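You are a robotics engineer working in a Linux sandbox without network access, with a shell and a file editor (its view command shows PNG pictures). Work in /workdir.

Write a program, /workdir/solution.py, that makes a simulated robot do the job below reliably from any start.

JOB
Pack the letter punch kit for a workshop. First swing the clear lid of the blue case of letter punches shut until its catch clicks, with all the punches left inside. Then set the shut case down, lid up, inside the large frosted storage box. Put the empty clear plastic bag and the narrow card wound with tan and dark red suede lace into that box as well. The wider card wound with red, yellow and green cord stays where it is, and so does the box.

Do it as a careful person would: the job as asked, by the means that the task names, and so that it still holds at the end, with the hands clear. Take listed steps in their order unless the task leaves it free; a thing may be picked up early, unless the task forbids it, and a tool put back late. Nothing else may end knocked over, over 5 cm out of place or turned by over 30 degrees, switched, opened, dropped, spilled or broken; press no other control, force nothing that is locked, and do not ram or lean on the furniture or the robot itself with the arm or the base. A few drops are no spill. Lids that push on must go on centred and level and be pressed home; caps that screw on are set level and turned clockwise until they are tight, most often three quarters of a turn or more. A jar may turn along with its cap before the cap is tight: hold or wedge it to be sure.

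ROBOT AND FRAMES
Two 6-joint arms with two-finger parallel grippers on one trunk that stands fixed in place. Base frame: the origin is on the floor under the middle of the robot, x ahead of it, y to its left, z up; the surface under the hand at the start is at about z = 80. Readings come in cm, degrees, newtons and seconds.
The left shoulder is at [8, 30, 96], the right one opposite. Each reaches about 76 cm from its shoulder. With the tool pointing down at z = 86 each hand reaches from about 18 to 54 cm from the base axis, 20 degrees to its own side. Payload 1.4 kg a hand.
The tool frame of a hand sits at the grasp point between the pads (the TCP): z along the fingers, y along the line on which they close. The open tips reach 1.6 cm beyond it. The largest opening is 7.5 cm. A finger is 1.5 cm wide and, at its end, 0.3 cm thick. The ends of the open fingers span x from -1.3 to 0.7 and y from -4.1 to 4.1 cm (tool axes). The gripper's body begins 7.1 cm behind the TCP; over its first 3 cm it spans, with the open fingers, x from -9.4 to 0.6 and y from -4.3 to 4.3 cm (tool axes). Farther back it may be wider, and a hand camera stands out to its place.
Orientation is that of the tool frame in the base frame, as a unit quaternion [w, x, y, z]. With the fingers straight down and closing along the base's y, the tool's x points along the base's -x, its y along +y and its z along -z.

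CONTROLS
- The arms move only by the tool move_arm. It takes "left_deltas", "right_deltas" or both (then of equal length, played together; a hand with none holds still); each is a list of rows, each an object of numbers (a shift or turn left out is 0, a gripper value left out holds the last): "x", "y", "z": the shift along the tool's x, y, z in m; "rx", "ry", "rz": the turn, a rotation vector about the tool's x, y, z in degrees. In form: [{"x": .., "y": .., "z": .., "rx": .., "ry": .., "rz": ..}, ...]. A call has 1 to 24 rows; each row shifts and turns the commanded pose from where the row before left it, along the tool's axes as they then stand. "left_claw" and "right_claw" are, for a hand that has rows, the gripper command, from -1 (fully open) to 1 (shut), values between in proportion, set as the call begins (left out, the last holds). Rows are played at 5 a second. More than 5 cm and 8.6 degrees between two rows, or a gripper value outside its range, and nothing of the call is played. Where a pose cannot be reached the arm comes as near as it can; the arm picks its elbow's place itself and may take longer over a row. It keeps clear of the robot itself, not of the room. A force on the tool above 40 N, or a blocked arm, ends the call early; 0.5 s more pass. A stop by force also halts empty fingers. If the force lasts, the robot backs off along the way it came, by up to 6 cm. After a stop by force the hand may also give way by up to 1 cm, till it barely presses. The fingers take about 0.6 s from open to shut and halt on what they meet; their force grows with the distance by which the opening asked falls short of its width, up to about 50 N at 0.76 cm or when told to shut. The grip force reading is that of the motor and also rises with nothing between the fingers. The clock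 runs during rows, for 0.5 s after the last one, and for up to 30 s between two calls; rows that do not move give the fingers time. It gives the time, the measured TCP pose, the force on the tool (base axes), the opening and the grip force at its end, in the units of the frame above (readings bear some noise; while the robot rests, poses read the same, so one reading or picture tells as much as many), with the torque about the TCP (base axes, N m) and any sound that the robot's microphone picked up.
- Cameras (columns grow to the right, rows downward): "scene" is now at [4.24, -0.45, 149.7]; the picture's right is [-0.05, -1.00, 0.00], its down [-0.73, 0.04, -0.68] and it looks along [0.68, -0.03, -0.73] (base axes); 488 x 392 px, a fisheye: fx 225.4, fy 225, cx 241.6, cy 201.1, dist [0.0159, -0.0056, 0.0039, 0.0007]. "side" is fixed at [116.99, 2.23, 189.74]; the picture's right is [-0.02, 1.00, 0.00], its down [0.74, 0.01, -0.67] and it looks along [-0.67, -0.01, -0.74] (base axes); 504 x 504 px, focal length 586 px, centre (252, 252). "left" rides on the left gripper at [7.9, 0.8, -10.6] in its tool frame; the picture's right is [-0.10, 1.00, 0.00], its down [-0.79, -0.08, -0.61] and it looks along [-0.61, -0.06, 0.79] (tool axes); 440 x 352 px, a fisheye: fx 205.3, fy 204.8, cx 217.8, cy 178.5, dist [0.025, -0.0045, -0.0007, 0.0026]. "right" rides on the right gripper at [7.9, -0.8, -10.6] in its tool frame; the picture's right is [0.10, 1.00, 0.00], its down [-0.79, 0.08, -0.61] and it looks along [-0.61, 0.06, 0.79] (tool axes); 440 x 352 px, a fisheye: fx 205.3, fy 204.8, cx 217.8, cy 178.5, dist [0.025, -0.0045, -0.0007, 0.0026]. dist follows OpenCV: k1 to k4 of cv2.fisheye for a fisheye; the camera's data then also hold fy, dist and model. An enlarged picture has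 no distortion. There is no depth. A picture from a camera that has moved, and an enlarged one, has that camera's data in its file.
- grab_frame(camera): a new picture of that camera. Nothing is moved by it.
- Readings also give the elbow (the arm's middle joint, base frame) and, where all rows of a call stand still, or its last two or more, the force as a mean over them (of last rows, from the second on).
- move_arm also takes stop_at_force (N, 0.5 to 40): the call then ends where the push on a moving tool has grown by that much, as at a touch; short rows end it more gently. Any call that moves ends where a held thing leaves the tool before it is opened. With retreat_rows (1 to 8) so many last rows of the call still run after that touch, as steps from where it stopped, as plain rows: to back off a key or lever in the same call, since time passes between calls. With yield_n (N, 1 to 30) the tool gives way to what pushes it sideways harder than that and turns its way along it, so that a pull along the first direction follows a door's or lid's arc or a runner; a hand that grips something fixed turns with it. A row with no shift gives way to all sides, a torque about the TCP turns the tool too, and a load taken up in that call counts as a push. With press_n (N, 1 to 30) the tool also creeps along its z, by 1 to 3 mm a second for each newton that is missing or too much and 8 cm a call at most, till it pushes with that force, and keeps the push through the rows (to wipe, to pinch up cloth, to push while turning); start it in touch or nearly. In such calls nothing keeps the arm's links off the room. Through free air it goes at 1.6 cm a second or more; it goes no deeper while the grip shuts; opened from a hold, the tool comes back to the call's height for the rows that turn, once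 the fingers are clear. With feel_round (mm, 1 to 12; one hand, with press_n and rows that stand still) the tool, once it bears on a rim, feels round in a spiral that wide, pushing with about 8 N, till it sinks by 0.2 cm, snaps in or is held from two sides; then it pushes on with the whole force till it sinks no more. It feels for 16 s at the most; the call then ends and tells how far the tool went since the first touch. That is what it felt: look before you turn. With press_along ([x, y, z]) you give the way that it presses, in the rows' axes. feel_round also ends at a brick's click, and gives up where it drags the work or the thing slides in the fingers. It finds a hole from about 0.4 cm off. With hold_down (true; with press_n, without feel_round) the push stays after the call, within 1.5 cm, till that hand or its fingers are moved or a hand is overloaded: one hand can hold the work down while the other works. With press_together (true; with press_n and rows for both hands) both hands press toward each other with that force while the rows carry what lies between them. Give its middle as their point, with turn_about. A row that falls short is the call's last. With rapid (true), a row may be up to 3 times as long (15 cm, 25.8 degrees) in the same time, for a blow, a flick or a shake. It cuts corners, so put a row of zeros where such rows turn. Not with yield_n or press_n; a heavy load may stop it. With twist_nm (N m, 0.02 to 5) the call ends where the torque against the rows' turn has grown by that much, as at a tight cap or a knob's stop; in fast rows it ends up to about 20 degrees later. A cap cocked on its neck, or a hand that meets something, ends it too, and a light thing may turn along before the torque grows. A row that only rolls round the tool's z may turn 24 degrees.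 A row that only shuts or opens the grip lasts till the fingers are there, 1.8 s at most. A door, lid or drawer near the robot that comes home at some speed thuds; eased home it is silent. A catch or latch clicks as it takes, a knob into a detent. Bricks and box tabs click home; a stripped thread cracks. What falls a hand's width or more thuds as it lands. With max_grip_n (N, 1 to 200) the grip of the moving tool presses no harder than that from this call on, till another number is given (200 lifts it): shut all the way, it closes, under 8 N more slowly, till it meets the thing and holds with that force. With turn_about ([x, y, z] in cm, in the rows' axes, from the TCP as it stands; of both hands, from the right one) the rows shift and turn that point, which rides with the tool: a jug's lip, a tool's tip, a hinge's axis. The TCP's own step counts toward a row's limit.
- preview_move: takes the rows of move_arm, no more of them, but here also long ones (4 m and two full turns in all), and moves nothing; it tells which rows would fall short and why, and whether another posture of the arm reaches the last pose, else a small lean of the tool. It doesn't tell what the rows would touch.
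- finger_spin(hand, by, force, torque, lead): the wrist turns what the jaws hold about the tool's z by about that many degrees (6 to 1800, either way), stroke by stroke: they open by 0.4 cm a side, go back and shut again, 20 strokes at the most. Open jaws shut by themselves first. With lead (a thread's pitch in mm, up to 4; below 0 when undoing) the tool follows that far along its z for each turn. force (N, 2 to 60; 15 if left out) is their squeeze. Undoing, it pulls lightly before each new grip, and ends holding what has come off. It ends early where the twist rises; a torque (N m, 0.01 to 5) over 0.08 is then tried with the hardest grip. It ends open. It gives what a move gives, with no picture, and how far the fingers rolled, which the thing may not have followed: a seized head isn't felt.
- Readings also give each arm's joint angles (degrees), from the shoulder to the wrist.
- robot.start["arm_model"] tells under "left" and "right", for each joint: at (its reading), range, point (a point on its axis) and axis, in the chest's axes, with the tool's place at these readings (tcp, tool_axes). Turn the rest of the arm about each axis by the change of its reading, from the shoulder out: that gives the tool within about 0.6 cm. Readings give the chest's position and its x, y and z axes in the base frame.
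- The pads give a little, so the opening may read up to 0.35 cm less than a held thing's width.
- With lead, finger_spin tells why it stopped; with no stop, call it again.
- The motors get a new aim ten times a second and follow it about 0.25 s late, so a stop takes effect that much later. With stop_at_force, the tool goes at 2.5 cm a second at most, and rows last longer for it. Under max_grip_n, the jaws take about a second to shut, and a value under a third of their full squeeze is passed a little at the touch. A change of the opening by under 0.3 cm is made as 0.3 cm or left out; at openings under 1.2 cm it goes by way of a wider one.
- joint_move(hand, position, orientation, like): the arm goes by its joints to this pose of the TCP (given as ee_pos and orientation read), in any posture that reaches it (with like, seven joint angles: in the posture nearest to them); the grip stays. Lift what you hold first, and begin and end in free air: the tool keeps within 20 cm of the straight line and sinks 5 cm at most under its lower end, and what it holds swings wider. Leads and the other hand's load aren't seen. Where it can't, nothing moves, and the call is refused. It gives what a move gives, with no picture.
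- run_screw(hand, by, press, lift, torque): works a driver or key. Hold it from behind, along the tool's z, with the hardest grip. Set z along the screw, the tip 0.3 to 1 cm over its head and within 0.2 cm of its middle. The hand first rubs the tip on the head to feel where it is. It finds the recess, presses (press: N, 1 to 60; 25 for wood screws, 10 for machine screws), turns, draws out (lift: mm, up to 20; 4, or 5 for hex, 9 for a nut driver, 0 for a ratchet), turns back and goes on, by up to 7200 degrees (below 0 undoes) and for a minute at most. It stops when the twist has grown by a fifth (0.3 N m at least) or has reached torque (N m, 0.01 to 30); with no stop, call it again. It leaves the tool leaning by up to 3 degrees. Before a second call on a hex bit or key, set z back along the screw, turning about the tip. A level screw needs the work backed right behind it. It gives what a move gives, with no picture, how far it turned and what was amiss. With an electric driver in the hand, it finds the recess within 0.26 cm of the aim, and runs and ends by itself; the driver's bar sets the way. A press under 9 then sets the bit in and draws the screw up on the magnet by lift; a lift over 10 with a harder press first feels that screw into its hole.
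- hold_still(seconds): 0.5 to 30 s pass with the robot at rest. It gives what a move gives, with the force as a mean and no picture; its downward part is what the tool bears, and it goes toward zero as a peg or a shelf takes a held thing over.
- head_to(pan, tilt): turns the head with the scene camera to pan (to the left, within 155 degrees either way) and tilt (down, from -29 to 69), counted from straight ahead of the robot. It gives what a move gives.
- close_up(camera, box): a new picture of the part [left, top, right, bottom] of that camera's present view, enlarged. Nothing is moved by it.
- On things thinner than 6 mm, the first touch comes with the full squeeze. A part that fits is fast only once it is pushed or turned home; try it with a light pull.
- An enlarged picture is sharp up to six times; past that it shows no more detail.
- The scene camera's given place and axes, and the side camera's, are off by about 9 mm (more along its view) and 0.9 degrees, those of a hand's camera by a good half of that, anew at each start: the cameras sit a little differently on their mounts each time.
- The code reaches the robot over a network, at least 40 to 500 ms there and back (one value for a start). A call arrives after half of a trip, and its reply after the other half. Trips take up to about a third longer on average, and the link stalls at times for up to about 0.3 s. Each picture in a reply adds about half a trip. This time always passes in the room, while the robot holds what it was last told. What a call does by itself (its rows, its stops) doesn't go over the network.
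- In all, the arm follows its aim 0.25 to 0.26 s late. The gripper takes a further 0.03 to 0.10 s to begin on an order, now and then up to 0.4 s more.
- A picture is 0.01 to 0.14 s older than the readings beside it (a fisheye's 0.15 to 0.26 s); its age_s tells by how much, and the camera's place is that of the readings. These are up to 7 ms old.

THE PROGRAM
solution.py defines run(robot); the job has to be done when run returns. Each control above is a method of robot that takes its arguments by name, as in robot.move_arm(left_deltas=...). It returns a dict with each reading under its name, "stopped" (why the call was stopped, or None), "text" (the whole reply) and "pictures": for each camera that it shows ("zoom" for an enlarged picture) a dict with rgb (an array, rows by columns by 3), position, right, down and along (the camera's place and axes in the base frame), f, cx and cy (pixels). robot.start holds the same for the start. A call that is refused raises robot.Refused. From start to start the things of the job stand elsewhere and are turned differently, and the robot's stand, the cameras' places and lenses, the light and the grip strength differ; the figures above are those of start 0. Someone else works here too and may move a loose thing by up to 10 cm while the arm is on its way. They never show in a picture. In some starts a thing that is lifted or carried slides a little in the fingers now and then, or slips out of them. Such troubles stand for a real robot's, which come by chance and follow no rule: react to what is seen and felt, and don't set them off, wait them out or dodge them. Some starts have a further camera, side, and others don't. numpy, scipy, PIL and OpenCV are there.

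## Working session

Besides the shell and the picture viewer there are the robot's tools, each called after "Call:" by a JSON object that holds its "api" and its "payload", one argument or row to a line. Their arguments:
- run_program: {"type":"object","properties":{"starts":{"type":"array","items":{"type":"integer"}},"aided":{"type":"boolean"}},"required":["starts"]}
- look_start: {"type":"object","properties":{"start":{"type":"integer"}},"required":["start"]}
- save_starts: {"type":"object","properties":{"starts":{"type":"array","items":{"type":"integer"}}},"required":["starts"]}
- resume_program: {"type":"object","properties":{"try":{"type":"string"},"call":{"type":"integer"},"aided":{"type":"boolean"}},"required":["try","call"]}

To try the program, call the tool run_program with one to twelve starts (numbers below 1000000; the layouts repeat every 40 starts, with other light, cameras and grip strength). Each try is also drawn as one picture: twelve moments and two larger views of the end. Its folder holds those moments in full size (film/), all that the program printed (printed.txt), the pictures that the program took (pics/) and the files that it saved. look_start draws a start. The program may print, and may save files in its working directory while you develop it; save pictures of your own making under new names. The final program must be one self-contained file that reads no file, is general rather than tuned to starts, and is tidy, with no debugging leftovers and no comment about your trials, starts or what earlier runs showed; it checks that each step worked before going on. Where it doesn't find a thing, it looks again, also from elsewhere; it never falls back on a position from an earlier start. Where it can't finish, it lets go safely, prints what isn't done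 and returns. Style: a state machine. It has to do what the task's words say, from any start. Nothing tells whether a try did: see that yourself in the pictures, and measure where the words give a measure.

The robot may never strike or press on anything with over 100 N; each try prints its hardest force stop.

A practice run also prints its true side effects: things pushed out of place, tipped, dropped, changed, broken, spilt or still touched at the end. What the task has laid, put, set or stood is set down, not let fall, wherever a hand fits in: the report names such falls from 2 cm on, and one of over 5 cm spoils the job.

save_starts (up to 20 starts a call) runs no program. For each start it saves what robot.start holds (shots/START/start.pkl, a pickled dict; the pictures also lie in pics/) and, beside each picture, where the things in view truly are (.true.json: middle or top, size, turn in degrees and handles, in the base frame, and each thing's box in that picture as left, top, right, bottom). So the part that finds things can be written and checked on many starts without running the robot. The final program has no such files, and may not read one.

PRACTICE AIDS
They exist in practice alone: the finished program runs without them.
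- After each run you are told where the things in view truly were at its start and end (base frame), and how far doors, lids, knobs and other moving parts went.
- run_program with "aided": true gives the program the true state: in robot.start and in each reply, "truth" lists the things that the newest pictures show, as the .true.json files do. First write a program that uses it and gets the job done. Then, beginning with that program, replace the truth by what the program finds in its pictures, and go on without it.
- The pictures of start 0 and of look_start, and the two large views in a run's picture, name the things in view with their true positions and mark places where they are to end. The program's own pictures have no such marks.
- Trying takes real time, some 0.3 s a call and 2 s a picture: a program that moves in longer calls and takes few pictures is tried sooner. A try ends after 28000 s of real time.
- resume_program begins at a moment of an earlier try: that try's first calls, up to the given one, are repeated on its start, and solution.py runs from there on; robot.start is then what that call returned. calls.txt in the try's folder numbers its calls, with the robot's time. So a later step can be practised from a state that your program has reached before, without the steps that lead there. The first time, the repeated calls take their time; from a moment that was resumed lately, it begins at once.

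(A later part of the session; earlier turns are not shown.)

```bash
cd /workdir; ls dev dev/src; wc -l dev/src/*.py; cat dev/build.sh; cat dev/injC.py; cat dev/dbg.py
```

```text
dev:
aid.py
anom.py
around.py
b238.pkl
build.sh
cal1.py
cal2.py
core.py
dbg.py
e1.py
e2.py
e3.py
e4.py
e5.py
e6.py
e7.py
ed1.py
ed2.py
ed3.py
ed4.py
ed5.py
ed6.py
ed7.py
ed8.py
ed9.py
final_v2.py
final_v3.py
injA.py
injB.py
injC.py
lg.sh
load.py
meas.py
mk.sh
mont.py
moved.py
pm.py
reach.py
seq.py
src
src_v1
src_v2
src_v3
src_v4
src_v5
src_v6
sub.py
summ.py
t_238.py
t_238b.py
t_bagin.py
t_bare.py
t_box.py
t_box0.py
t_box2.py
t_box3.py
t_box4.py
t_box5.py
t_box6.py
t_box7.py
t_bw.py
t_c1.py
t_c2.py
t_c3.py
t_c4.py
t_c5.py
t_c6.py
t_c7.py
t_cal135.py
t_cal2.py
t_cal3.py
t_card.py
t_card0.py
t_card2.py
t_card3.py
t_card4.py
t_card5.py
t_expo.py
t_film.py
t_fing.py
t_fl.py
t_flip.py
t_grasp.py
t_hb0.py
t_hb1.py
t_hb2.py
t_hb3.py
t_hb4.py
t_hb5.py
t_hb6.py
t_hb6r.py
t_hbag.py
t_held.py
t_kin.py
t_l127.py
t_lab2.py
t_lab3.py
t_lab4.py
t_label.py
t_mc.py
t_plan.py
t_plan2.py
t_plan3.py
t_rec.py
t_slid.py
t_stale.py
t_top.py
t_v.py
unused.py
view

dev/src:
a_geometry.py
b_arm.py
c_picture.py
d_things.py
e_plan.py
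f_eyes.py
g_job.py
   86 dev/src/a_geometry.py
  271 dev/src/b_arm.py
  179 dev/src/c_picture.py
  156 dev/src/d_things.py
  305 dev/src/e_plan.py
  290 dev/src/f_eyes.py
  391 dev/src/g_job.py
 1678 total
#!/bin/bash
# no arguments: the final program (note() lines stripped); with dbg.py etc.: a logged practice build
if [ $# -eq 0 ]; then
  cat /workdir/dev/src/*.py | grep -vE '^\s*note\(' > /workdir/solution.py
else
  cat /workdir/dev/src/*.py "$@" > /workdir/solution.py
fi
python3 -m py_compile /workdir/solution.py


import pickle as _p2
_ARM={'left': {'at': [0.02, 26.36, 0.0, 91.95, 62.62, 89.61, -0.24], 'range': [[-148.0, 173.0], [-88.0, 118.0], [0.0, 0.0], [2.0, 175.0], [-88.0, 88.0], [2.0, 178.0], [-118.0, 118.0]], 'point': [[6.0, 30.0, -4.09], [8.0, 30.0, 0.0], [8.0, 30.0, 0.0], [19.72, 29.99, 23.65], [44.14, 29.98, 17.32], [47.97, 29.98, 9.85], [43.96, 29.96, 6.39]], 'axis': [[0.0, 0.0, -1.0], [0.0004, 1.0, 0.0], [0.0, 0.0, 0.0], [0.0004, 1.0, 0.0], [0.0004, 1.0, 0.0], [0.9999, -0.0004, -0.0164], [0.0164, 0.0069, 0.9998]], 'slides': [False, False, False, False, False, False, False], 'tcp': [39.34, 29.89, -6.64], 'tool_axes': [[-0.9999, 0.0045, 0.0163], [0.0044, 1.0, -0.0069], [-0.0164, -0.0069, -0.9998]]}, 'right': {'at': [-0.3, 7.94, 0.0, 118.28, 53.49, 89.53, -0.31], 'range': [[-148.0, 173.0], [-88.0, 118.0], [0.0, 0.0], [2.0, 175.0], [-88.0, 88.0], [2.0, 178.0], [-118.0, 118.0]], 'point': [[6.0, -30.0, -4.09], [8.0, -30.01, 0.0], [8.0, -30.01, 0.0], [11.65, -30.03, 26.15], [34.96, -30.15, 16.51], [38.94, -30.17, 9.13], [35.01, -30.12, 5.58]], 'axis': [[0.0, 0.0, 1.0], [0.0052, 1.0, 0.0], [0.0, 0.0, 0.0], [0.0052, 1.0, 0.0], [0.0052, 1.0, 0.0], [-1.0, 0.0052, -0.0049], [0.005, 0.0082, -1.0]], 'slides': [False, False, False, False, False, False, False], 'tcp': [30.68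, -30.01, -7.54], 'tool_axes': [[-1.0, -0.0003, -0.005], [-0.0004, 1.0, 0.0082], [0.005, 0.0082, -1.0]]}}
_ji=Job.__init__
def _init(self,robot):
    robot.start.setdefault('arm_model',_ARM)
    _ji(self,robot); self.latched=True
Job.__init__=_init


import pickle as _pk, os as _os
_LOG=[]
def log(*a):
    with open('log.txt','a') as f: print(*a,file=f)
_call=Link.call
def _logged(self,control,**kw):
    r=_call(self,control,**kw)
    self.n=getattr(self,'n',0)+1
    if r.get('truth'): self.truth=r['truth']
    if r.get('pictures'):
        tag=getattr(self,'tag','')
        _pk.dump({'pic':list(r['pictures'].values())[0],'cam':kw['camera'],'read':{k:v for k,v in self.readings.items() if k not in('pictures','text','truth','arm_model')},'truth':r.get('truth')},open(f'p{self.n:03d}_{kw["camera"]}{tag}.pkl','wb'))
    if control=='move_arm': self.last=(kw,r)
    return r
Link.call=_logged
_hinit=Hand.__init__
def _hi(self,link,side):
    _hinit(self,link,side); link.hands={**getattr(link,'hands',{}),side:self}
Hand.__init__=_hi
def truth(link,name):
    for t in getattr(link,'truth',link.robot.start.get('truth')):
        if t['name']==name and 'centre' in t: return t
_step=Job.step
def _ls(self,state):
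    t=self.transfer
    log('==',state.name,*((t.kind.name,t.hand.side,'src',t.source.p.round(1),round(t.source.yaw),'tgt',t.target.p.round(1),round(t.target.yaw),'box' if t.into_box else 'table','tilt',round(np.degrees(np.arcsin(-t.grasp.R[2,0])))) if state is State.APPROACH else ()))
    return _step(self,state)
Job.step=_ls

def _fmt(v):
    if isinstance(v,Pose): return f"<{v.p[0]:.2f} {v.p[1]:.2f} {v.p[2]:.2f} y{v.yaw:.1f}"+(f" t{rotvec(rot(-v.yaw*UP)@v.R)[:2].round(1)}>" if v.slope>0.01 else ">")
    if isinstance(v,np.ndarray): return str(v.round(2))
    if isinstance(v,float): return f"{v:.2f}"
    return str(v)
def note(*a): log('   >',*map(_fmt,a))
_seen={}
_SHORT={'punch case lid':'LID','letter punch case':'CASE','clear cord bag':'BAG','frosted storage box':'BOX','suede lace card':'CARD'}
_logged0=Link.call
def _logged2(self,control,**kw):
    r=_logged0(self,control,**kw)
    if r.get('pictures'):
        ch=[]
        for t in r.get('truth') or []:
            if t['name'] in _SHORT and 'top' not in t and 'centre' in t:
                v=(t['centre'],t.get('yaw'),t.get('tilt'),t.get('now'),t.get('top_z'))
                if _seen.get(t['name'])!=v: _seen[t['name']]=v;ch.append(f"{_SHORT[t['name']]} {[x for x in v if x is not None]}")
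        log(f"[{self.n}] pic {kw['camera']} {kw.get('box','')}",*(['TRUTH']+ch if ch else []))
    return r
Link.call=_logged2

_play0=Hand._play
def _play1(self,poses,still,**o):
    ok=_play0(self,poses,still,**o)
    kw,r=self.link.last;h=self.side
    ex=[l for l in r['text'].split('\n') if not l.startswith(('left_','right_','chest','head','clock','left joints','right joints','truth'))]
    log(f"[{self.link.n}] t={r['clock']} {h} rows={len(kw[h+'_deltas'])} p={r[h+'_ee_pos']} lag={(self.pose.p-self.aim.p).round(2)} {rotvec(self.pose.R@self.aim.R.T).round(1)} F={r[h+'_ft_force']} w={r[h+'_width']} g={r[h+'_finger_force']}",r['stopped'] or '',ex or '')
    return ok
Hand._play=_play1
```

```bash
cd /workdir/dev; cat src/g_job.py
```

```text
# ---------------------------------------------------------------- the job

class State(Enum):
    PREPARE = auto()
    SURVEY = auto()
    SEARCH = auto()
    DECIDE = auto()
    SHUT_LID = auto()
    PLAN = auto()
    DRAW_CLEAR = auto()
    SIGHT_BOX = auto()
    APPROACH = auto()
    ALIGN = auto()
    GRASP = auto()
    LIFT = auto()
    CARRY = auto()
    SET_DOWN = auto()
    RELEASE = auto()
    RECOVER = auto()
    GIVE_UP = auto()
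    DONE = auto()


SURVEY_HEAD = dict(pan=0, tilt=60)
OTHER_HEADS = (dict(pan=30, tilt=55), dict(pan=-30, tilt=55), dict(pan=0, tilt=48))
MOST_TRIES = 12
MOST_REGRASPS = 3
MOST_DRAGS = 4
MOST_FAULTS = 5

# Sideways offsets for the attempts to get the open fingers down on both sides of a thing.
ENTRY_OFFSETS = (0.0, -0.12, 0.12, -0.24, 0.24, 0.0)
ENTRY_TOLERANCE = 0.1

# How far the aim goes on below a touch, so that the soft arm presses hard enough to draw a thing along.
DRAG_PRESS = 1.5


class Job:
    """A state machine: each state is a method that does one step, checks it and names the next state."""

    def __init__(self, robot):
        self.link = Link(robot)
        self.hands = [Hand(self.link, "left"), Hand(self.link, "right")]
        self.eyes = Eyes(self.link, self.hands)
        self.planner = Planner(self.hands, self.eyes.offsets)
        self.bench = Bench()
        self.last_box = None
        self.latched = False
        self.released = {}  # where each thing was set down, in the box's frame
        self.packed = {}    # where each thing was then seen, in the box's frame
        self.given_up = set()
        self.tries = Counter()
        self.transfer = None

    def run(self):
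        state = State.PREPARE
        while state is not State.DONE:
            try:
                state = self.step(state)
            except (self.link.robot.Refused, LookupError, ValueError) as fault:
                print(f"The step {state.name} broke off: {fault}")
                if state is State.GIVE_UP:
                    break
                state = State.GIVE_UP if self.out_of_tries("fault", MOST_FAULTS) else State.RECOVER
        self.report()

    def step(self, state):
        return getattr(self, state.name.lower())()

    def report(self):
        missing = ["the lid is not latched"] * (not self.latched)
        missing += [f"the {kind.name} was not seen in the box" for kind in KINDS if kind not in self.packed]
        print("Not done: " + "; ".join(missing) if missing else "The kit is packed.")

    def out_of_tries(self, step, most=MOST_TRIES):
        self.tries[step] += 1
        return self.tries[step] > most

    def grasp_failed(self):
        self.planner.failed.append(self.transfer)
        return State.RECOVER

    def leave(self, kind, reason):
        print(f"The {kind.name} could not be {reason}.")
        self.given_up.add(kind)
        return State.PLAN

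    def next_kind(self):
        return next((kind for kind in KINDS if kind not in self.packed and kind not in self.given_up), None)

    def unseen(self):
        return [kind for kind in KINDS if kind not in self.bench.things and kind not in self.packed]

    def prepare(self):
        for hand in self.hands:
            hand.grip(7.5)
            hand.park()
            self.eyes.on[hand].calibrate()
        self.link.call("head_to", **SURVEY_HEAD)
        return State.SURVEY

    def survey(self):
        for hand in self.hands:
            hand.park()
        self.last_box, self.bench = self.bench.box or self.last_box, Bench()
        self.eyes.survey(self.eyes.scene, self.bench, self.last_box, self.released)
        return State.SEARCH if self.bench.box is None or self.unseen() else State.DECIDE

    def other_views(self):
        for head in (*OTHER_HEADS, SURVEY_HEAD):
            self.link.call("head_to", **head)
            yield self.eyes.scene
        for hand in self.hands if self.bench.box is not None else ():
            hand.grip(7.5)
            for bearing in (-35 * hand.sign, 20 * hand.sign):
                hand.travel(Pose(hand.tucked(bearing).p + 8 * UP, tool_axes(bearing, 15)))
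                yield self.eyes.on[hand]
            hand.park()

    def search(self):
        """Look for what the survey missed, with the head turned and from the hands."""
        for camera in self.other_views():
            self.eyes.survey(camera, self.bench, self.last_box, self.released)
            if self.bench.box is not None and not self.unseen():
                break
        self.link.call("head_to", **SURVEY_HEAD)
        for hand in self.hands:
            hand.park()
        _, faint_bag = self.bench.faint_bag
        if faint_bag is not None and BAG in self.unseen():
            self.bench.things[BAG] = faint_bag
        return State.GIVE_UP if self.bench.box is None else State.DECIDE

    def decide(self):
        """Note what has been seen in the box, and choose the next step of the job."""
        bench = self.bench
        if CASE in bench.things and CASE not in self.packed and not bench.lid_down:
            self.latched = False
        if BAG in bench.things and not bench.in_box(bench.things[BAG]):
            self.eyes.bag_was_near.append(bench.things[BAG].p)
        for kind in set(self.unseen()) & set(self.released):
            print(f"The {kind.name} was set down in the box and shows nowhere else, but cannot be made out there.")
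            self.packed[kind] = self.released[kind]
        for kind in KINDS:
            hidden = kind not in bench.things or (kind is CASE and not bench.in_box(bench.things[kind]))
            if hidden and kind in self.packed:
                bench.things[kind] = bench.box @ self.packed[kind]
            elif kind in bench.things and kind in self.released and bench.in_box(bench.things[kind]):
                self.packed[kind] = bench.box.inverse() @ bench.things[kind]
            else:
                self.packed.pop(kind, None)
        if set(self.packed) == {CASE} and abs(self.packed[CASE].p[1]) < 4.6 and not self.out_of_tries("room", 2):
            del self.packed[CASE]  # it leaves too little room beside it
        if self.latched and len(self.packed) == len(KINDS):
            return State.DONE
        if not self.latched:
            on_table = CASE in bench.things and not bench.in_box(bench.things[CASE])
            return State.SHUT_LID if on_table else State.GIVE_UP
        return State.PLAN

    def begin_stroke(self, hand, way, look, thing):
        """Look at a thing and bring the shut fingertips over the start of a way; gives the way by that look."""
        hand.grip(7.5)
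        hand.travel(hand.overlook(thing([1.0, 0.0, 3.0]) + self.eyes.sidestep(thing), way[0].R))
        seen = self.eyes.first_look(hand, look, thing, self.eyes.offsets.expected(thing))
        if seen is None:
            return None
        way = [Pose((levelled(seen, hand.pose.p) @ thing.inverse())(pose.p), pose.R) for pose in way]
        hand.grip(0.0)
        return way if hand.come_down(way[0].moved(6 * UP), 2.5) else None

    def shut_lid(self):
        """Draw the lid forward with the shut fingertips and press its front down till the catch clicks."""
        if self.out_of_tries("lid"):
            return State.GIVE_UP
        case, lid_down, clicks = self.bench.things[CASE], self.bench.lid_down, self.link.clicks
        hand, way = self.planner.lid_sweep(case, lid_down)
        way = self.begin_stroke(hand, way, SHUT_CASE if lid_down else OPEN_CASE, case)
        if way is not None and hand.lower(way[0].p) < 3.0 and hand.follow(way, speed=1.2):
            for depth in (2.4, 1.0, 1.0, 1.0):
                if not hand.follow([hand.aim.moved(-depth * UP)], speed=0.5, still=1) or self.link.clicks > clicks:
                    break
        self.latched = self.link.clicks > clicks
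        return State.SURVEY

    def plan(self):
        """Plan for the next thing. One that has dropped into the box is taken up again and set down properly."""
        bench = self.bench
        kind = self.next_kind()
        if kind is None or CASE in self.given_up:
            return State.GIVE_UP
        self.released.pop(kind, None)
        seen = kind in bench.things
        dropped_in = seen and bench.in_box(bench.things[kind])
        self.transfer = self.planner.plan(bench, kind) if seen and not self.out_of_tries(kind) else None
        if self.transfer is None and dropped_in:
            print(f"The {kind.name} seems to lie in the box, but could not be set down anew.")
            self.released[kind] = bench.box.inverse() @ bench.things[kind]
            return State.DECIDE
        if self.transfer is None:
            return State.DRAW_CLEAR if seen else self.leave(kind, "found")
        if kind is BAG and not dropped_in:
            self.eyes.without_bag = self.eyes.scene.whole()
            if not self.transfer.into_box:
                self.eyes.bag_was_near.append(self.transfer.target.p)
        self.transfer.hand.grip(7.5)
        return State.SIGHT_BOX if self.transfer.into_box else State.APPROACH

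    def draw_clear(self):
        """Press the shut fingertips on a thing that no grasp fits, as beside the box, and draw it to a better place."""
        kind = self.next_kind()
        spent = self.out_of_tries((kind, "drag"), MOST_DRAGS) or self.tries[kind] > MOST_TRIES
        drag = None if spent else self.planner.drag(self.bench, kind)
        if drag is None:
            return self.leave(kind, "moved")
        hand, way = drag
        way = self.begin_stroke(hand, way, kind.look, self.bench.things[kind])
        if way is not None:
            hand.lower(way[0].p + UP)
            hand.touch_down(way[0].p[2] - kind.height)
            pressed = hand.aim.moved(-DRAG_PRESS * UP)
            hand.follow([pressed, pressed.moved(way[1].p - way[0].p)], speed=1.0, still=1)
        return State.SURVEY

    def sight_box(self):
        """Look at the box with the hand that will go into it, to have the target in that arm's own terms."""
        transfer, hand = self.transfer, self.transfer.hand
        hand.travel(self.planner.box_view(hand, self.bench.box, transfer.release_pose()))
        box = self.eyes.box_from_hand(hand, self.bench.box)
        if box is not None:
            transfer.shift = box @ self.bench.box.inverse()
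        return State.APPROACH

    def entry_pose(self, clearance):
        """The tool's pose with the fingertips so far above the place where they are to pass the thing's top."""
        transfer = self.transfer
        tips = np.r_[transfer.grasp(FINGERTIP)[:2], transfer.kind.height] + ENTRY_OFFSETS[transfer.attempts] * X
        R = transfer.seen.R @ transfer.grasp.R
        return Pose(transfer.seen(tips) + clearance * UP - R @ FINGERTIP, R)

    def approach(self):
        """Find the thing from well above it. In the box the clear bag does not show, so there the survey has to do."""
        transfer, kind, hand = self.transfer, self.transfer.kind, self.transfer.hand
        offsets, in_box = self.eyes.offsets, self.bench.in_box(transfer.source)
        guess = transfer.shift @ transfer.source if in_box and transfer.shift else offsets.expected(transfer.source)
        top = guess(kind.height * UP) + self.eyes.sidestep(transfer.source)
        hand.travel(hand.overlook(top, guess.R @ transfer.grasp.R))
        hidden = in_box and kind is BAG
        transfer.seen = guess if hidden else self.eyes.first_look(hand, kind.look, transfer.source, guess)
        if transfer.seen is None:
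            return self.grasp_failed()
        transfer.shift = transfer.shift or Pose(offsets.at(transfer.target))
        return State.ALIGN if hand.come_down(self.entry_pose(kind.clearances[0]), 2.5) else self.grasp_failed()

    def align(self):
        """Come down step by step, steering the fingertips by a look at each step."""
        transfer, kind, hand = self.transfer, self.transfer.kind, self.transfer.hand
        last = len(kind.clearances) - 1
        for step, clearance in enumerate(kind.clearances):
            if kind.look is not None:
                _, transfer.seen = self.eyes.closer_look(hand, kind.look, transfer.seen, True)
            if transfer.seen is None:
                return self.grasp_failed()
            goal = self.entry_pose(kind.clearances[min(step + 1, last)])
            miss = goal(FINGERTIP) - hand.pose(FINGERTIP)
            note("align", clearance, miss @ goal.R[:, 1], miss, rotvec(goal.R @ hand.pose.R.T))
            if step == last or (clearance < 1.0 and abs(miss @ goal.R[:, 1]) < ENTRY_TOLERANCE):
                break
            if not (hand.nudge(goal) if step == 0 else hand.creep(miss)):
                return self.grasp_failed()
        return State.GRASP

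    def grasp(self):
        """Sink the open fingers beside the thing and shut them; if they land on it instead, aim anew."""
        transfer, kind, hand = self.transfer, self.transfer.kind, self.transfer.hand
        depth = kind.height - transfer.grasp(FINGERTIP)[2]
        goal = self.entry_pose(-depth)(FINGERTIP) - hand.pose.R @ FINGERTIP
        short_by_sight = hand.lower(goal)
        short_by_survey = hand.pose(FINGERTIP)[2] - transfer.source(transfer.grasp(FINGERTIP))[2]
        if min(short_by_sight, short_by_survey + 0.7) > (1.0 if kind is CARD else 1.6):
            transfer.attempts += 1
            if transfer.attempts == len(ENTRY_OFFSETS):
                return self.grasp_failed()
            hand.creep((self.entry_pose(kind.clearances[0]).p[2] - hand.aim.p[2] + 0.5) * UP)
            return State.ALIGN
        hand.grip(0.0, kind.force)
        if not kind.widths[0] < hand.width < kind.widths[1]:
            hand.grip(7.5)
            return self.grasp_failed()
        grasp = transfer.seen.inverse() @ hand.pose
        transfer.grasp = Pose(np.r_[0.0, grasp.p[1:]], transfer.grasp.R)
        note("grasped", grasp.p)
        return State.LIFT

    def check_grasp(self):
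        """Allow for the case having slid or turned in the fingers."""
        transfer = self.transfer
        if transfer.kind is CASE:
            seen = self.eyes.case_in_hand(transfer.hand, transfer.grasp)
            transfer.grasp = self.planner.regripped(self.bench, transfer, seen)

    def lift(self):
        """Lift the thing straight up. A case that has slid toward the fingertips is put back and gripped anew."""
        transfer, kind, hand = self.transfer, self.transfer.kind, self.transfer.hand
        width, depth = hand.width, transfer.grasp.p[2]
        if not (hand.rise(kind.carry_z + kind.sag, speed=2.0) and hand.rise(kind.carry_z - hand.lag) and hand.loaded):
            return State.RECOVER
        self.check_grasp()
        slid = kind is CASE and (hand.width < width - 0.15 or transfer.grasp.p[2] > depth + 1.2)
        if slid and not self.out_of_tries("regrasp", MOST_REGRASPS):
            transfer.turn_back()
        return State.CARRY

    def carry(self):
        transfer, kind, hand = self.transfer, self.transfer.kind, self.transfer.hand
        above = hand.column(transfer.release_pose().moved((3.0 + kind.sag) * UP), hand.aim.p[2])[-1]
        if not (hand.follow(hand.swing(hand.aim, above), speed=3.0, still=1) and hand.loaded):
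            return State.RECOVER
        if transfer.into_box and self.eyes.box_moved(self.bench.box):
            return State.RECOVER
        self.check_grasp()
        return State.SET_DOWN

    def set_down(self):
        """Go down clear of the box's end wall, close up to it, and sink till the thing stands."""
        transfer, kind, hand = self.transfer, self.transfer.kind, self.transfer.hand
        goal = transfer.release_pose()
        inward = np.zeros(3)
        if kind is CASE and transfer.into_box:
            inward = (self.bench.box.p - transfer.target.p) * [1, 1, 0]
            inward *= 2.0 / np.linalg.norm(inward)
        start = goal.moved(inward + (3.5 + max(kind.sag, -hand.lag)) * UP)
        going = hand.come_down(start, 1.5) and hand.nudge(goal.moved(inward + 2.5 * UP)) and hand.loaded
        if going:
            self.check_grasp()
            goal = transfer.release_pose()
            going = all(hand.nudge(goal.moved(height * UP), 0.6) for height in (1.6, 1.2)) and hand.loaded
        if not going:
            nearly_there = hand.pose.p[2] < goal.p[2] + 4.0
            return State.RELEASE if nearly_there and not self.holding() else State.RECOVER
        if kind is BAG:
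            hand.lower(goal.p)
        else:
            hand.touch_down(goal.p[2] - 2.0)
        note("set down", hand.pose.p - goal.p)
        return State.RELEASE if hand.pose.p[2] < goal.p[2] + 2.2 else self.grasp_failed()

    def release(self):
        transfer, kind, hand = self.transfer, self.transfer.kind, self.transfer.hand
        if hand.lag > 0.5:
            hand.creep((hand.lag - 0.3) * UP)
        hand.grip(kind.release)
        if self.bench.in_box(transfer.target):
            self.released[kind] = self.bench.box.inverse() @ transfer.target
        elif not transfer.putting_back:
            self.planner.relayed.add(kind)
        hand.follow([hand.aim.moved((kind.height - kind.grip_z + FINGERTIP[2] + 1.8) * UP)], speed=1.0)
        return State.SURVEY

    def holding(self):
        self.link.call("hold_still", seconds=1.0)
        return self.transfer is not None and self.transfer.hand.loaded

    def recover(self):
        """Put a held thing back where it came from, or failing that straight down; then start afresh."""
        transfer = self.transfer
        if not self.holding():
            for hand in self.hands:
                if hand.shut:
                    hand.grip(4.0)
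            return State.SURVEY
        if not transfer.putting_back:
            transfer.turn_back()
            return State.LIFT
        transfer.hand.touch_down(TABLE_Z + transfer.kind.grip_z)
        return State.RELEASE

    def give_up(self):
        if self.holding():
            self.transfer.hand.touch_down(TABLE_Z + self.transfer.kind.grip_z)
            self.release()
        for hand in self.hands:
            hand.park()
        return State.DONE


def run(robot):
    Job(robot).run()
```

```bash
cd /workdir/dev; cat src/a_geometry.py src/b_arm.py
```

```text
"""Packs the letter punch kit: latches the case, then puts it, the bag and the lace card into the storage box.

The scene camera surveys the bench while the arms are folded away. A planner picks the hand, the grasp and the
place for each thing, by way of a free spot on the table where one hand cannot do it at once. The hand cameras
steer the last part of each approach, and a new survey checks every step before the next one begins.
"""
from collections import Counter
from dataclasses import dataclass, field, replace
from enum import Enum, auto
from itertools import product

import cv2
import numpy as np
from scipy import ndimage, optimize
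from scipy.spatial.transform import Rotation

# All lengths are in cm and all angles in degrees, in the base frame unless said otherwise.
TABLE_Z = 80.0
TRAVEL_Z = 96.0
BENCH_LOW, BENCH_HIGH = (20.0, -70.0), (66.0, 70.0)
UP = np.array([0.0, 0.0, 1.0])
FINGERS_DOWN = np.diag([-1.0, 1.0, -1.0])
FINGERTIP = np.array([0.0, 0.0, 1.6])
MOST_DROOP = 6.0
REACH = 58.0


# ---------------------------------------------------------------- geometry

def rot(vector):
    return Rotation.from_rotvec(vector, degrees=True).as_matrix()


def rotvec(matrix):
    return Rotation.from_matrix(matrix).as_rotvec(degrees=True)


def heading(yaw):
    return np.array([np.cos(np.radians(yaw)), np.sin(np.radians(yaw)), 0.0])


def azimuth(vector):
    return float(np.degrees(np.arctan2(vector[1], vector[0])))


def outside(points, half):
    """Signed distance from a rectangle round the origin, measured along its axes."""
    return (np.abs(points[..., :2]) - half).max(-1)


def tool_axes(yaw, tilt=0.0):
    """Fingers down with the hand camera facing along yaw, then tipped forward by tilt."""
    return rot(yaw * UP) @ rot([0.0, -tilt, 0.0]) @ FINGERS_DOWN


@dataclass
class Pose:
    p: np.ndarray
    R: np.ndarray = field(default_factory=lambda: np.eye(3))

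    @staticmethod
    def flat(x, y, z, yaw):
        return Pose(np.array([x, y, z], float), rot(yaw * UP))

    @property
    def yaw(self):
        return azimuth(self.R[:, 0])

    @property
    def slope(self):
        return float(np.degrees(np.arccos(np.clip(self.R[2, 2], -1, 1))))

    def __call__(self, points):
        return np.asarray(points, float) @ self.R.T + self.p

    def __matmul__(self, other):
        return Pose(self(other.p), self.R @ other.R)

    def inverse(self):
        return Pose(-self.R.T @ self.p, self.R.T)

    def moved(self, shift, turn=(0.0, 0.0, 0.0)):
        return Pose(self.p + shift, rot(turn) @ self.R)

    def toward(self, other, share):
        return self.moved(share * (other.p - self.p), share * rotvec(other.R @ self.R.T))


# ---------------------------------------------------------------- arms

class Kinematics:
    """A base turn, three parallel pitch joints, a side swing and a roll."""

    def __init__(self, model, chest):
        used = [i for i, axis in enumerate(model["axis"]) if any(axis)]
        self.at = np.array(model["at"])[used]
        self.low, self.high = np.array(model["range"])[used].T
        self.points = np.array(model["point"])[used] + chest
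        self.axes = np.array(model["axis"])[used]
        self.axes /= np.linalg.norm(self.axes, axis=1, keepdims=True)
        self.tool = Pose(np.array(model["tcp"]) + chest,
                         Rotation.from_matrix(np.array(model["tool_axes"]).T).as_matrix())
        self.base = self.points[0]
        wrist = self.points[5] + self.axes[5] * ((self.points[4] - self.points[5]) @ self.axes[5])
        self.wrist = self.tool.inverse()(wrist)
        bearing, *_, centre = self._split(self.tool.p, self.tool.R)
        outward = heading(np.degrees(bearing))
        shoulder, elbow, joint = [(q - self.base) @ outward + 1j * q[2] for q in self.points[1:4]]
        self.shoulder = shoulder
        self.lengths = np.abs([elbow - shoulder, joint - elbow, centre - joint])
        self.signs = np.sign([self.axes[0, 2], 1, 1, 1, self.axes[4] @ outward,
                              self.axes[5] @ self.tool.R[:, 2]])
        self.offsets = self.at - self.signs * self._angles(self.tool.p, self.tool.R)

    def _split(self, p, R):
        wrist = p + R @ self.wrist - self.base * [1, 1, 0]
        bearing = np.arctan2(wrist[..., 1], wrist[..., 0])
        c, s = np.cos(bearing)[..., None], np.sin(bearing)[..., None]
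        out, side = c * R[..., 0, :] + s * R[..., 1, :], c * R[..., 1, :] - s * R[..., 0, :]
        hand = np.arctan2(R[..., 2, 2], out[..., 2])
        hand = np.where(hand > np.pi / 2, hand - 2 * np.pi, hand)
        centre = np.hypot(wrist[..., 0], wrist[..., 1]) + 1j * wrist[..., 2]
        return bearing, hand, np.arcsin(np.clip(side[..., 2], -1, 1)), np.arctan2(side[..., 0], side[..., 1]), centre

    def _angles(self, p, R):
        bearing, hand, swing, roll, centre = self._split(p, R)
        upper, fore, last = self.lengths
        span = centre - last * np.exp(1j * hand) - self.shoulder
        cosine = (np.abs(span) ** 2 - upper ** 2 - fore ** 2) / (2 * upper * fore)
        bend = np.arccos(np.clip(cosine, -1, 1))
        lift = np.angle(span) + np.arctan2(fore * np.sin(bend), upper + fore * np.cos(bend))
        return np.degrees(np.stack([bearing, -lift, bend, lift - bend - hand, swing, roll], -1))

    def joints(self, p, R):
        return self.offsets + self.signs * self._angles(p, R)

    def margin(self, p, R):
        """Degrees that the joint nearest to a limit has left; the way to a stretched elbow counts alike."""
        angles = self._angles(p, R)
        joints = self.offsets + self.signs * angles
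        upper, fore, _ = self.lengths
        slack = upper + fore - np.abs(upper + fore * np.exp(1j * np.radians(angles[..., 2])))
        return np.minimum(np.minimum(joints - self.low, self.high - joints).min(-1), 2.5 * slack - 2)

    def pose(self, joints):
        chain = Pose(np.zeros(3))
        for axis, point, angle in zip(self.axes, self.points, joints - self.at):
            turn = rot(axis * angle)
            chain = chain @ Pose(point - turn @ point, turn)
        return chain @ self.tool

    def leaned(self, pose, angle):
        """The pose with the fingers tipped away from the arm's base."""
        return pose.moved(0.0, angle * heading(azimuth(pose.p - self.base) - 90))

    def least_lean(self, pose, room):
        """The smallest lean that leaves the joints so much room, or else the best one."""
        angles = np.arange(-30.0, 61.0)
        turns = rot(angles[:, None] * heading(azimuth(pose.p - self.base) - 90))
        return angles[np.argmax(np.minimum(self.margin(pose.p, turns @ pose.R), room) - 0.03 * np.abs(angles))]

    def within_reach(self, pose):
        """The pose, rolled and leaned no more than it takes to keep the joints off their limits."""
        roll = self.joints(pose.p, pose.R)[5]
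        excess = roll - np.clip(roll, self.low[5] + 3, self.high[5] - 3)
        pose = Pose(pose.p, pose.R @ rot(-self.signs[5] * excess * UP))
        return self.leaned(pose, self.least_lean(pose, 1.5))


class Link:
    """The robot's controls together with the latest readings."""

    def __init__(self, robot):
        self.robot = robot
        self.readings = robot.start
        self.clicks = 0

    def call(self, control, **arguments):
        reply = getattr(self.robot, control)(**arguments)
        if "clock" in reply:
            self.readings = reply
            self.clicks += any(line.startswith("heard") and "click" in line
                               for line in reply["text"].splitlines())
        return reply

    def picture(self, camera, box=None):
        if box is None:
            return Picture.read(self.call("grab_frame", camera=camera)["pictures"][camera])
        return Picture.read(self.call("close_up", camera=camera, box=box)["pictures"]["zoom"])


class Hand:
    """An arm, with its aim: the commanded pose, which the soft arm follows only roughly."""

    def __init__(self, link, side):
        self.link, self.side = link, side
        self.sign = 1 if side == "left" else -1
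        self.arm = Kinematics(link.readings["arm_model"][side], np.array(link.readings["chest position"]))
        self.aim = self.pose
        self.droop = np.zeros((2, 3))
        self.parked = False
        self.shut = False
        self.settled = True

    @property
    def pose(self):
        w, x, y, z = self.link.readings[self.side + "_orientation"]
        return Pose(np.array(self.link.readings[self.side + "_ee_pos"]),
                    Rotation.from_quat([x, y, z, w]).as_matrix())

    @property
    def width(self):
        return self.link.readings[self.side + "_width"]

    @property
    def loaded(self):
        """Whether something is between the shut fingers. On thin film the motor may read next to no force."""
        pressing = self.link.readings[self.side + "_finger_force"] > 2.0
        return self.shut and self.width > 0.05 and (pressing or self.width < 0.6)

    def overlook(self, point, R):
        """A pose at travelling height, facing as R does, from which the camera looks steeply down on a point."""
        yaw = azimuth(np.cross(R[:, 1], UP))
        down = Pose(point - 2 * heading(yaw), tool_axes(yaw))
        options = []
        for lean in range(-30, 60, 3):
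            R = self.arm.leaned(down, lean).R
            pose = Pose(down.p + R[:, 2] * (TRAVEL_Z - point[2]) / R[2, 2], R)
            options.append((min(self.arm.margin(pose.p, R), 6.0) - 0.03 * abs(lean), pose))
        return max(options, key=lambda option: option[0])[1]

    def tucked(self, bearing):
        """A pose close to the shoulder, in which the arm can turn without sweeping the bench."""
        return Pose(self.arm.base * [1, 1, 0] + 24 * heading(bearing) + 99 * UP, tool_axes(bearing))

    def _play(self, poses, still, **options):
        rows, way = [], [self.aim, *poses]
        for step in (a.inverse() @ b for a, b in zip(way, poses)):
            rows.append(dict(zip(("x", "y", "z", "rx", "ry", "rz"), map(float, [*step.p / 100, *rotvec(step.R)]))))
        reply = self.link.call("move_arm", **{self.side + "_deltas": rows + [{}] * still}, **options)
        finished = not reply["stopped"] and "out of reach" not in reply["text"]
        self.aim = way[-1] if finished else self.pose
        self.settled = False
        return finished

    def settle(self):
        """Wait till the arm has stopped swaying."""
        for _ in range(8):
            if not self.settled:
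                before = self.pose.p
                self.link.call("hold_still", seconds=0.6)
                self.settled = np.linalg.norm(self.pose.p - before) < 0.08
        self.settled = True

    def follow(self, poses, speed=4.0, still=0, **options):
        """Go through the poses, easing in and out; speed is in cm a row. False if stopped."""
        way = [self.aim, *map(self.arm.within_reach, poses)]
        bends = np.abs(np.diff([self.arm.joints(pose.p, pose.R)[1:3] for pose in way], axis=0)).max(1)
        costs = [max(np.linalg.norm(b.p - a.p) / speed, bend / (1.3 * speed),
                     np.linalg.norm(rotvec(b.R @ a.R.T)) / min(7.5, 3.5 * speed), 1e-6)
                 for a, b, bend in zip(way, way[1:], bends)]
        marks = np.r_[0.0, np.cumsum(costs)]
        calls = int(np.ceil(marks[-1] / 18))
        count = int(np.ceil(marks[-1] / calls + 1.6))
        pace = np.minimum(1.0, 0.4 * np.minimum(np.arange(1, count + 1), np.arange(count, 0, -1)))
        for call in range(calls):
            places = np.interp((call + np.cumsum(pace) / pace.sum()) * marks[-1] / calls, marks, range(len(way)))
            legs = np.minimum(places.astype(int), len(way) - 2)
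            steps = [way[i].toward(way[i + 1], place - i) for i, place in zip(legs, places)]
            if not self._play(steps, still, **options):
                return False
        return True

    def grip(self, opening, force=200):
        claw = float(np.clip(1 - opening / 3.75, -1, 1))
        self._play([], 6, **{self.side + "_claw": claw, "max_grip_n": force})
        self.shut = opening == 0

    def column(self, start, height):
        """Poses straight up from start, leaning just as much as the reach needs."""
        poses, lean = [], 0.0
        for z in np.linspace(start.p[2], height, int(abs(height - start.p[2]) / 1.5) + 2)[1:]:
            pose = Pose(np.r_[start.p[:2], z], start.R)
            lean = max(lean, self.arm.least_lean(pose, 4.0), key=abs)
            poses.append(self.arm.leaned(pose, lean))
        return poses

    def rise(self, height, **options):
        return self.aim.p[2] > height - 0.3 or self.follow(self.column(self.aim, height), **options)

    def swing(self, start, goal):
        """Poses from start to goal by the joints, never sagging between the two."""
        first, last = (self.arm.joints(pose.p, pose.R) for pose in (start, goal))
        poses = []
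        for share in np.linspace(0, 1, 12)[1:-1]:
            pose = self.arm.pose(first + share * (last - first))
            pose.p[2] = start.p[2] + share * (goal.p[2] - start.p[2])
            poses.append(pose)
        return poses + [goal]

    def corner(self, pose):
        """The tucked pose by way of which the hand goes between its parking place and a pose over the bench."""
        return self.tucked(min(self.sign * azimuth(pose.p - self.arm.base), 30.0) * self.sign)

    def travel(self, *goals):
        """Go through poses at travelling height."""
        if not self.rise(TRAVEL_Z, speed=2.5):
            return False
        way = [self.aim, *([self.corner(goals[0])] if self.parked else []), *goals]
        self.parked = False
        return self.follow([pose for a, b in zip(way, way[1:]) for pose in self.swing(a, b)], still=1)

    def come_down(self, goal, speed):
        """Go on at the present height till over the goal, and from there straight down to it."""
        column = self.column(goal, self.aim.p[2])
        return self.follow(self.swing(self.aim, column[-1]) + column[-2::-1] + [goal], speed=speed, still=1)

    def park(self):
        """Fold the arm away beside the robot. There it hardly droops, so its pose also tells its aim."""
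        for _ in range(3):
            if not self.parked:
                self.parked = self.travel(self.corner(self.aim), self.tucked(95.0 * self.sign))
                self.parked &= bool(np.linalg.norm(self.pose.p - self.aim.p) < 5.0)
                self.aim = self.pose

    def creep(self, shift):
        return self.follow([self.aim.moved(shift)], speed=1.2, still=1)

    def nudge(self, goal, gain=1.0):
        """Go to goal, allowing for a running mean of how far the soft arm rests from its aim."""
        pose = self.pose
        self.droop += gain * (np.array([pose.p - self.aim.p, rotvec(pose.R @ self.aim.R.T)]) - self.droop)
        self.droop = np.clip(self.droop, -MOST_DROOP, MOST_DROOP)
        return self.follow([goal.moved(*-self.droop)], speed=1.5, still=1)

    @property
    def lag(self):
        """How far the hand stands above its aim: it grows as the hand comes to bear on something."""
        return self.pose.p[2] - self.aim.p[2]

    def lower(self, goal):
        """Sink to a point in short steps, or till the hand comes to bear; gives the height that is left."""
        free = max(self.lag, 0.0)
        for _ in range(int((self.pose.p[2] - goal[2]) / 1.1) + 3):
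            miss = goal - self.pose.p
            if miss[2] > -0.25 or self.lag > free + 1.3:
                break
            if not self.creep(np.r_[0.5 * miss[:2], max(miss[2], -1.1)]):
                break
        return self.pose.p[2] - goal[2]

    def touch_down(self, lowest):
        """Sink till the hand stands still and bears a little on what is under it, but not below lowest."""
        while self.pose.p[2] > lowest:
            before = self.pose.p[2]
            if not self.creep(-0.7 * UP) or self.lag > (0.9 if before - self.pose.p[2] < 0.2 else 2.2):
                break
```

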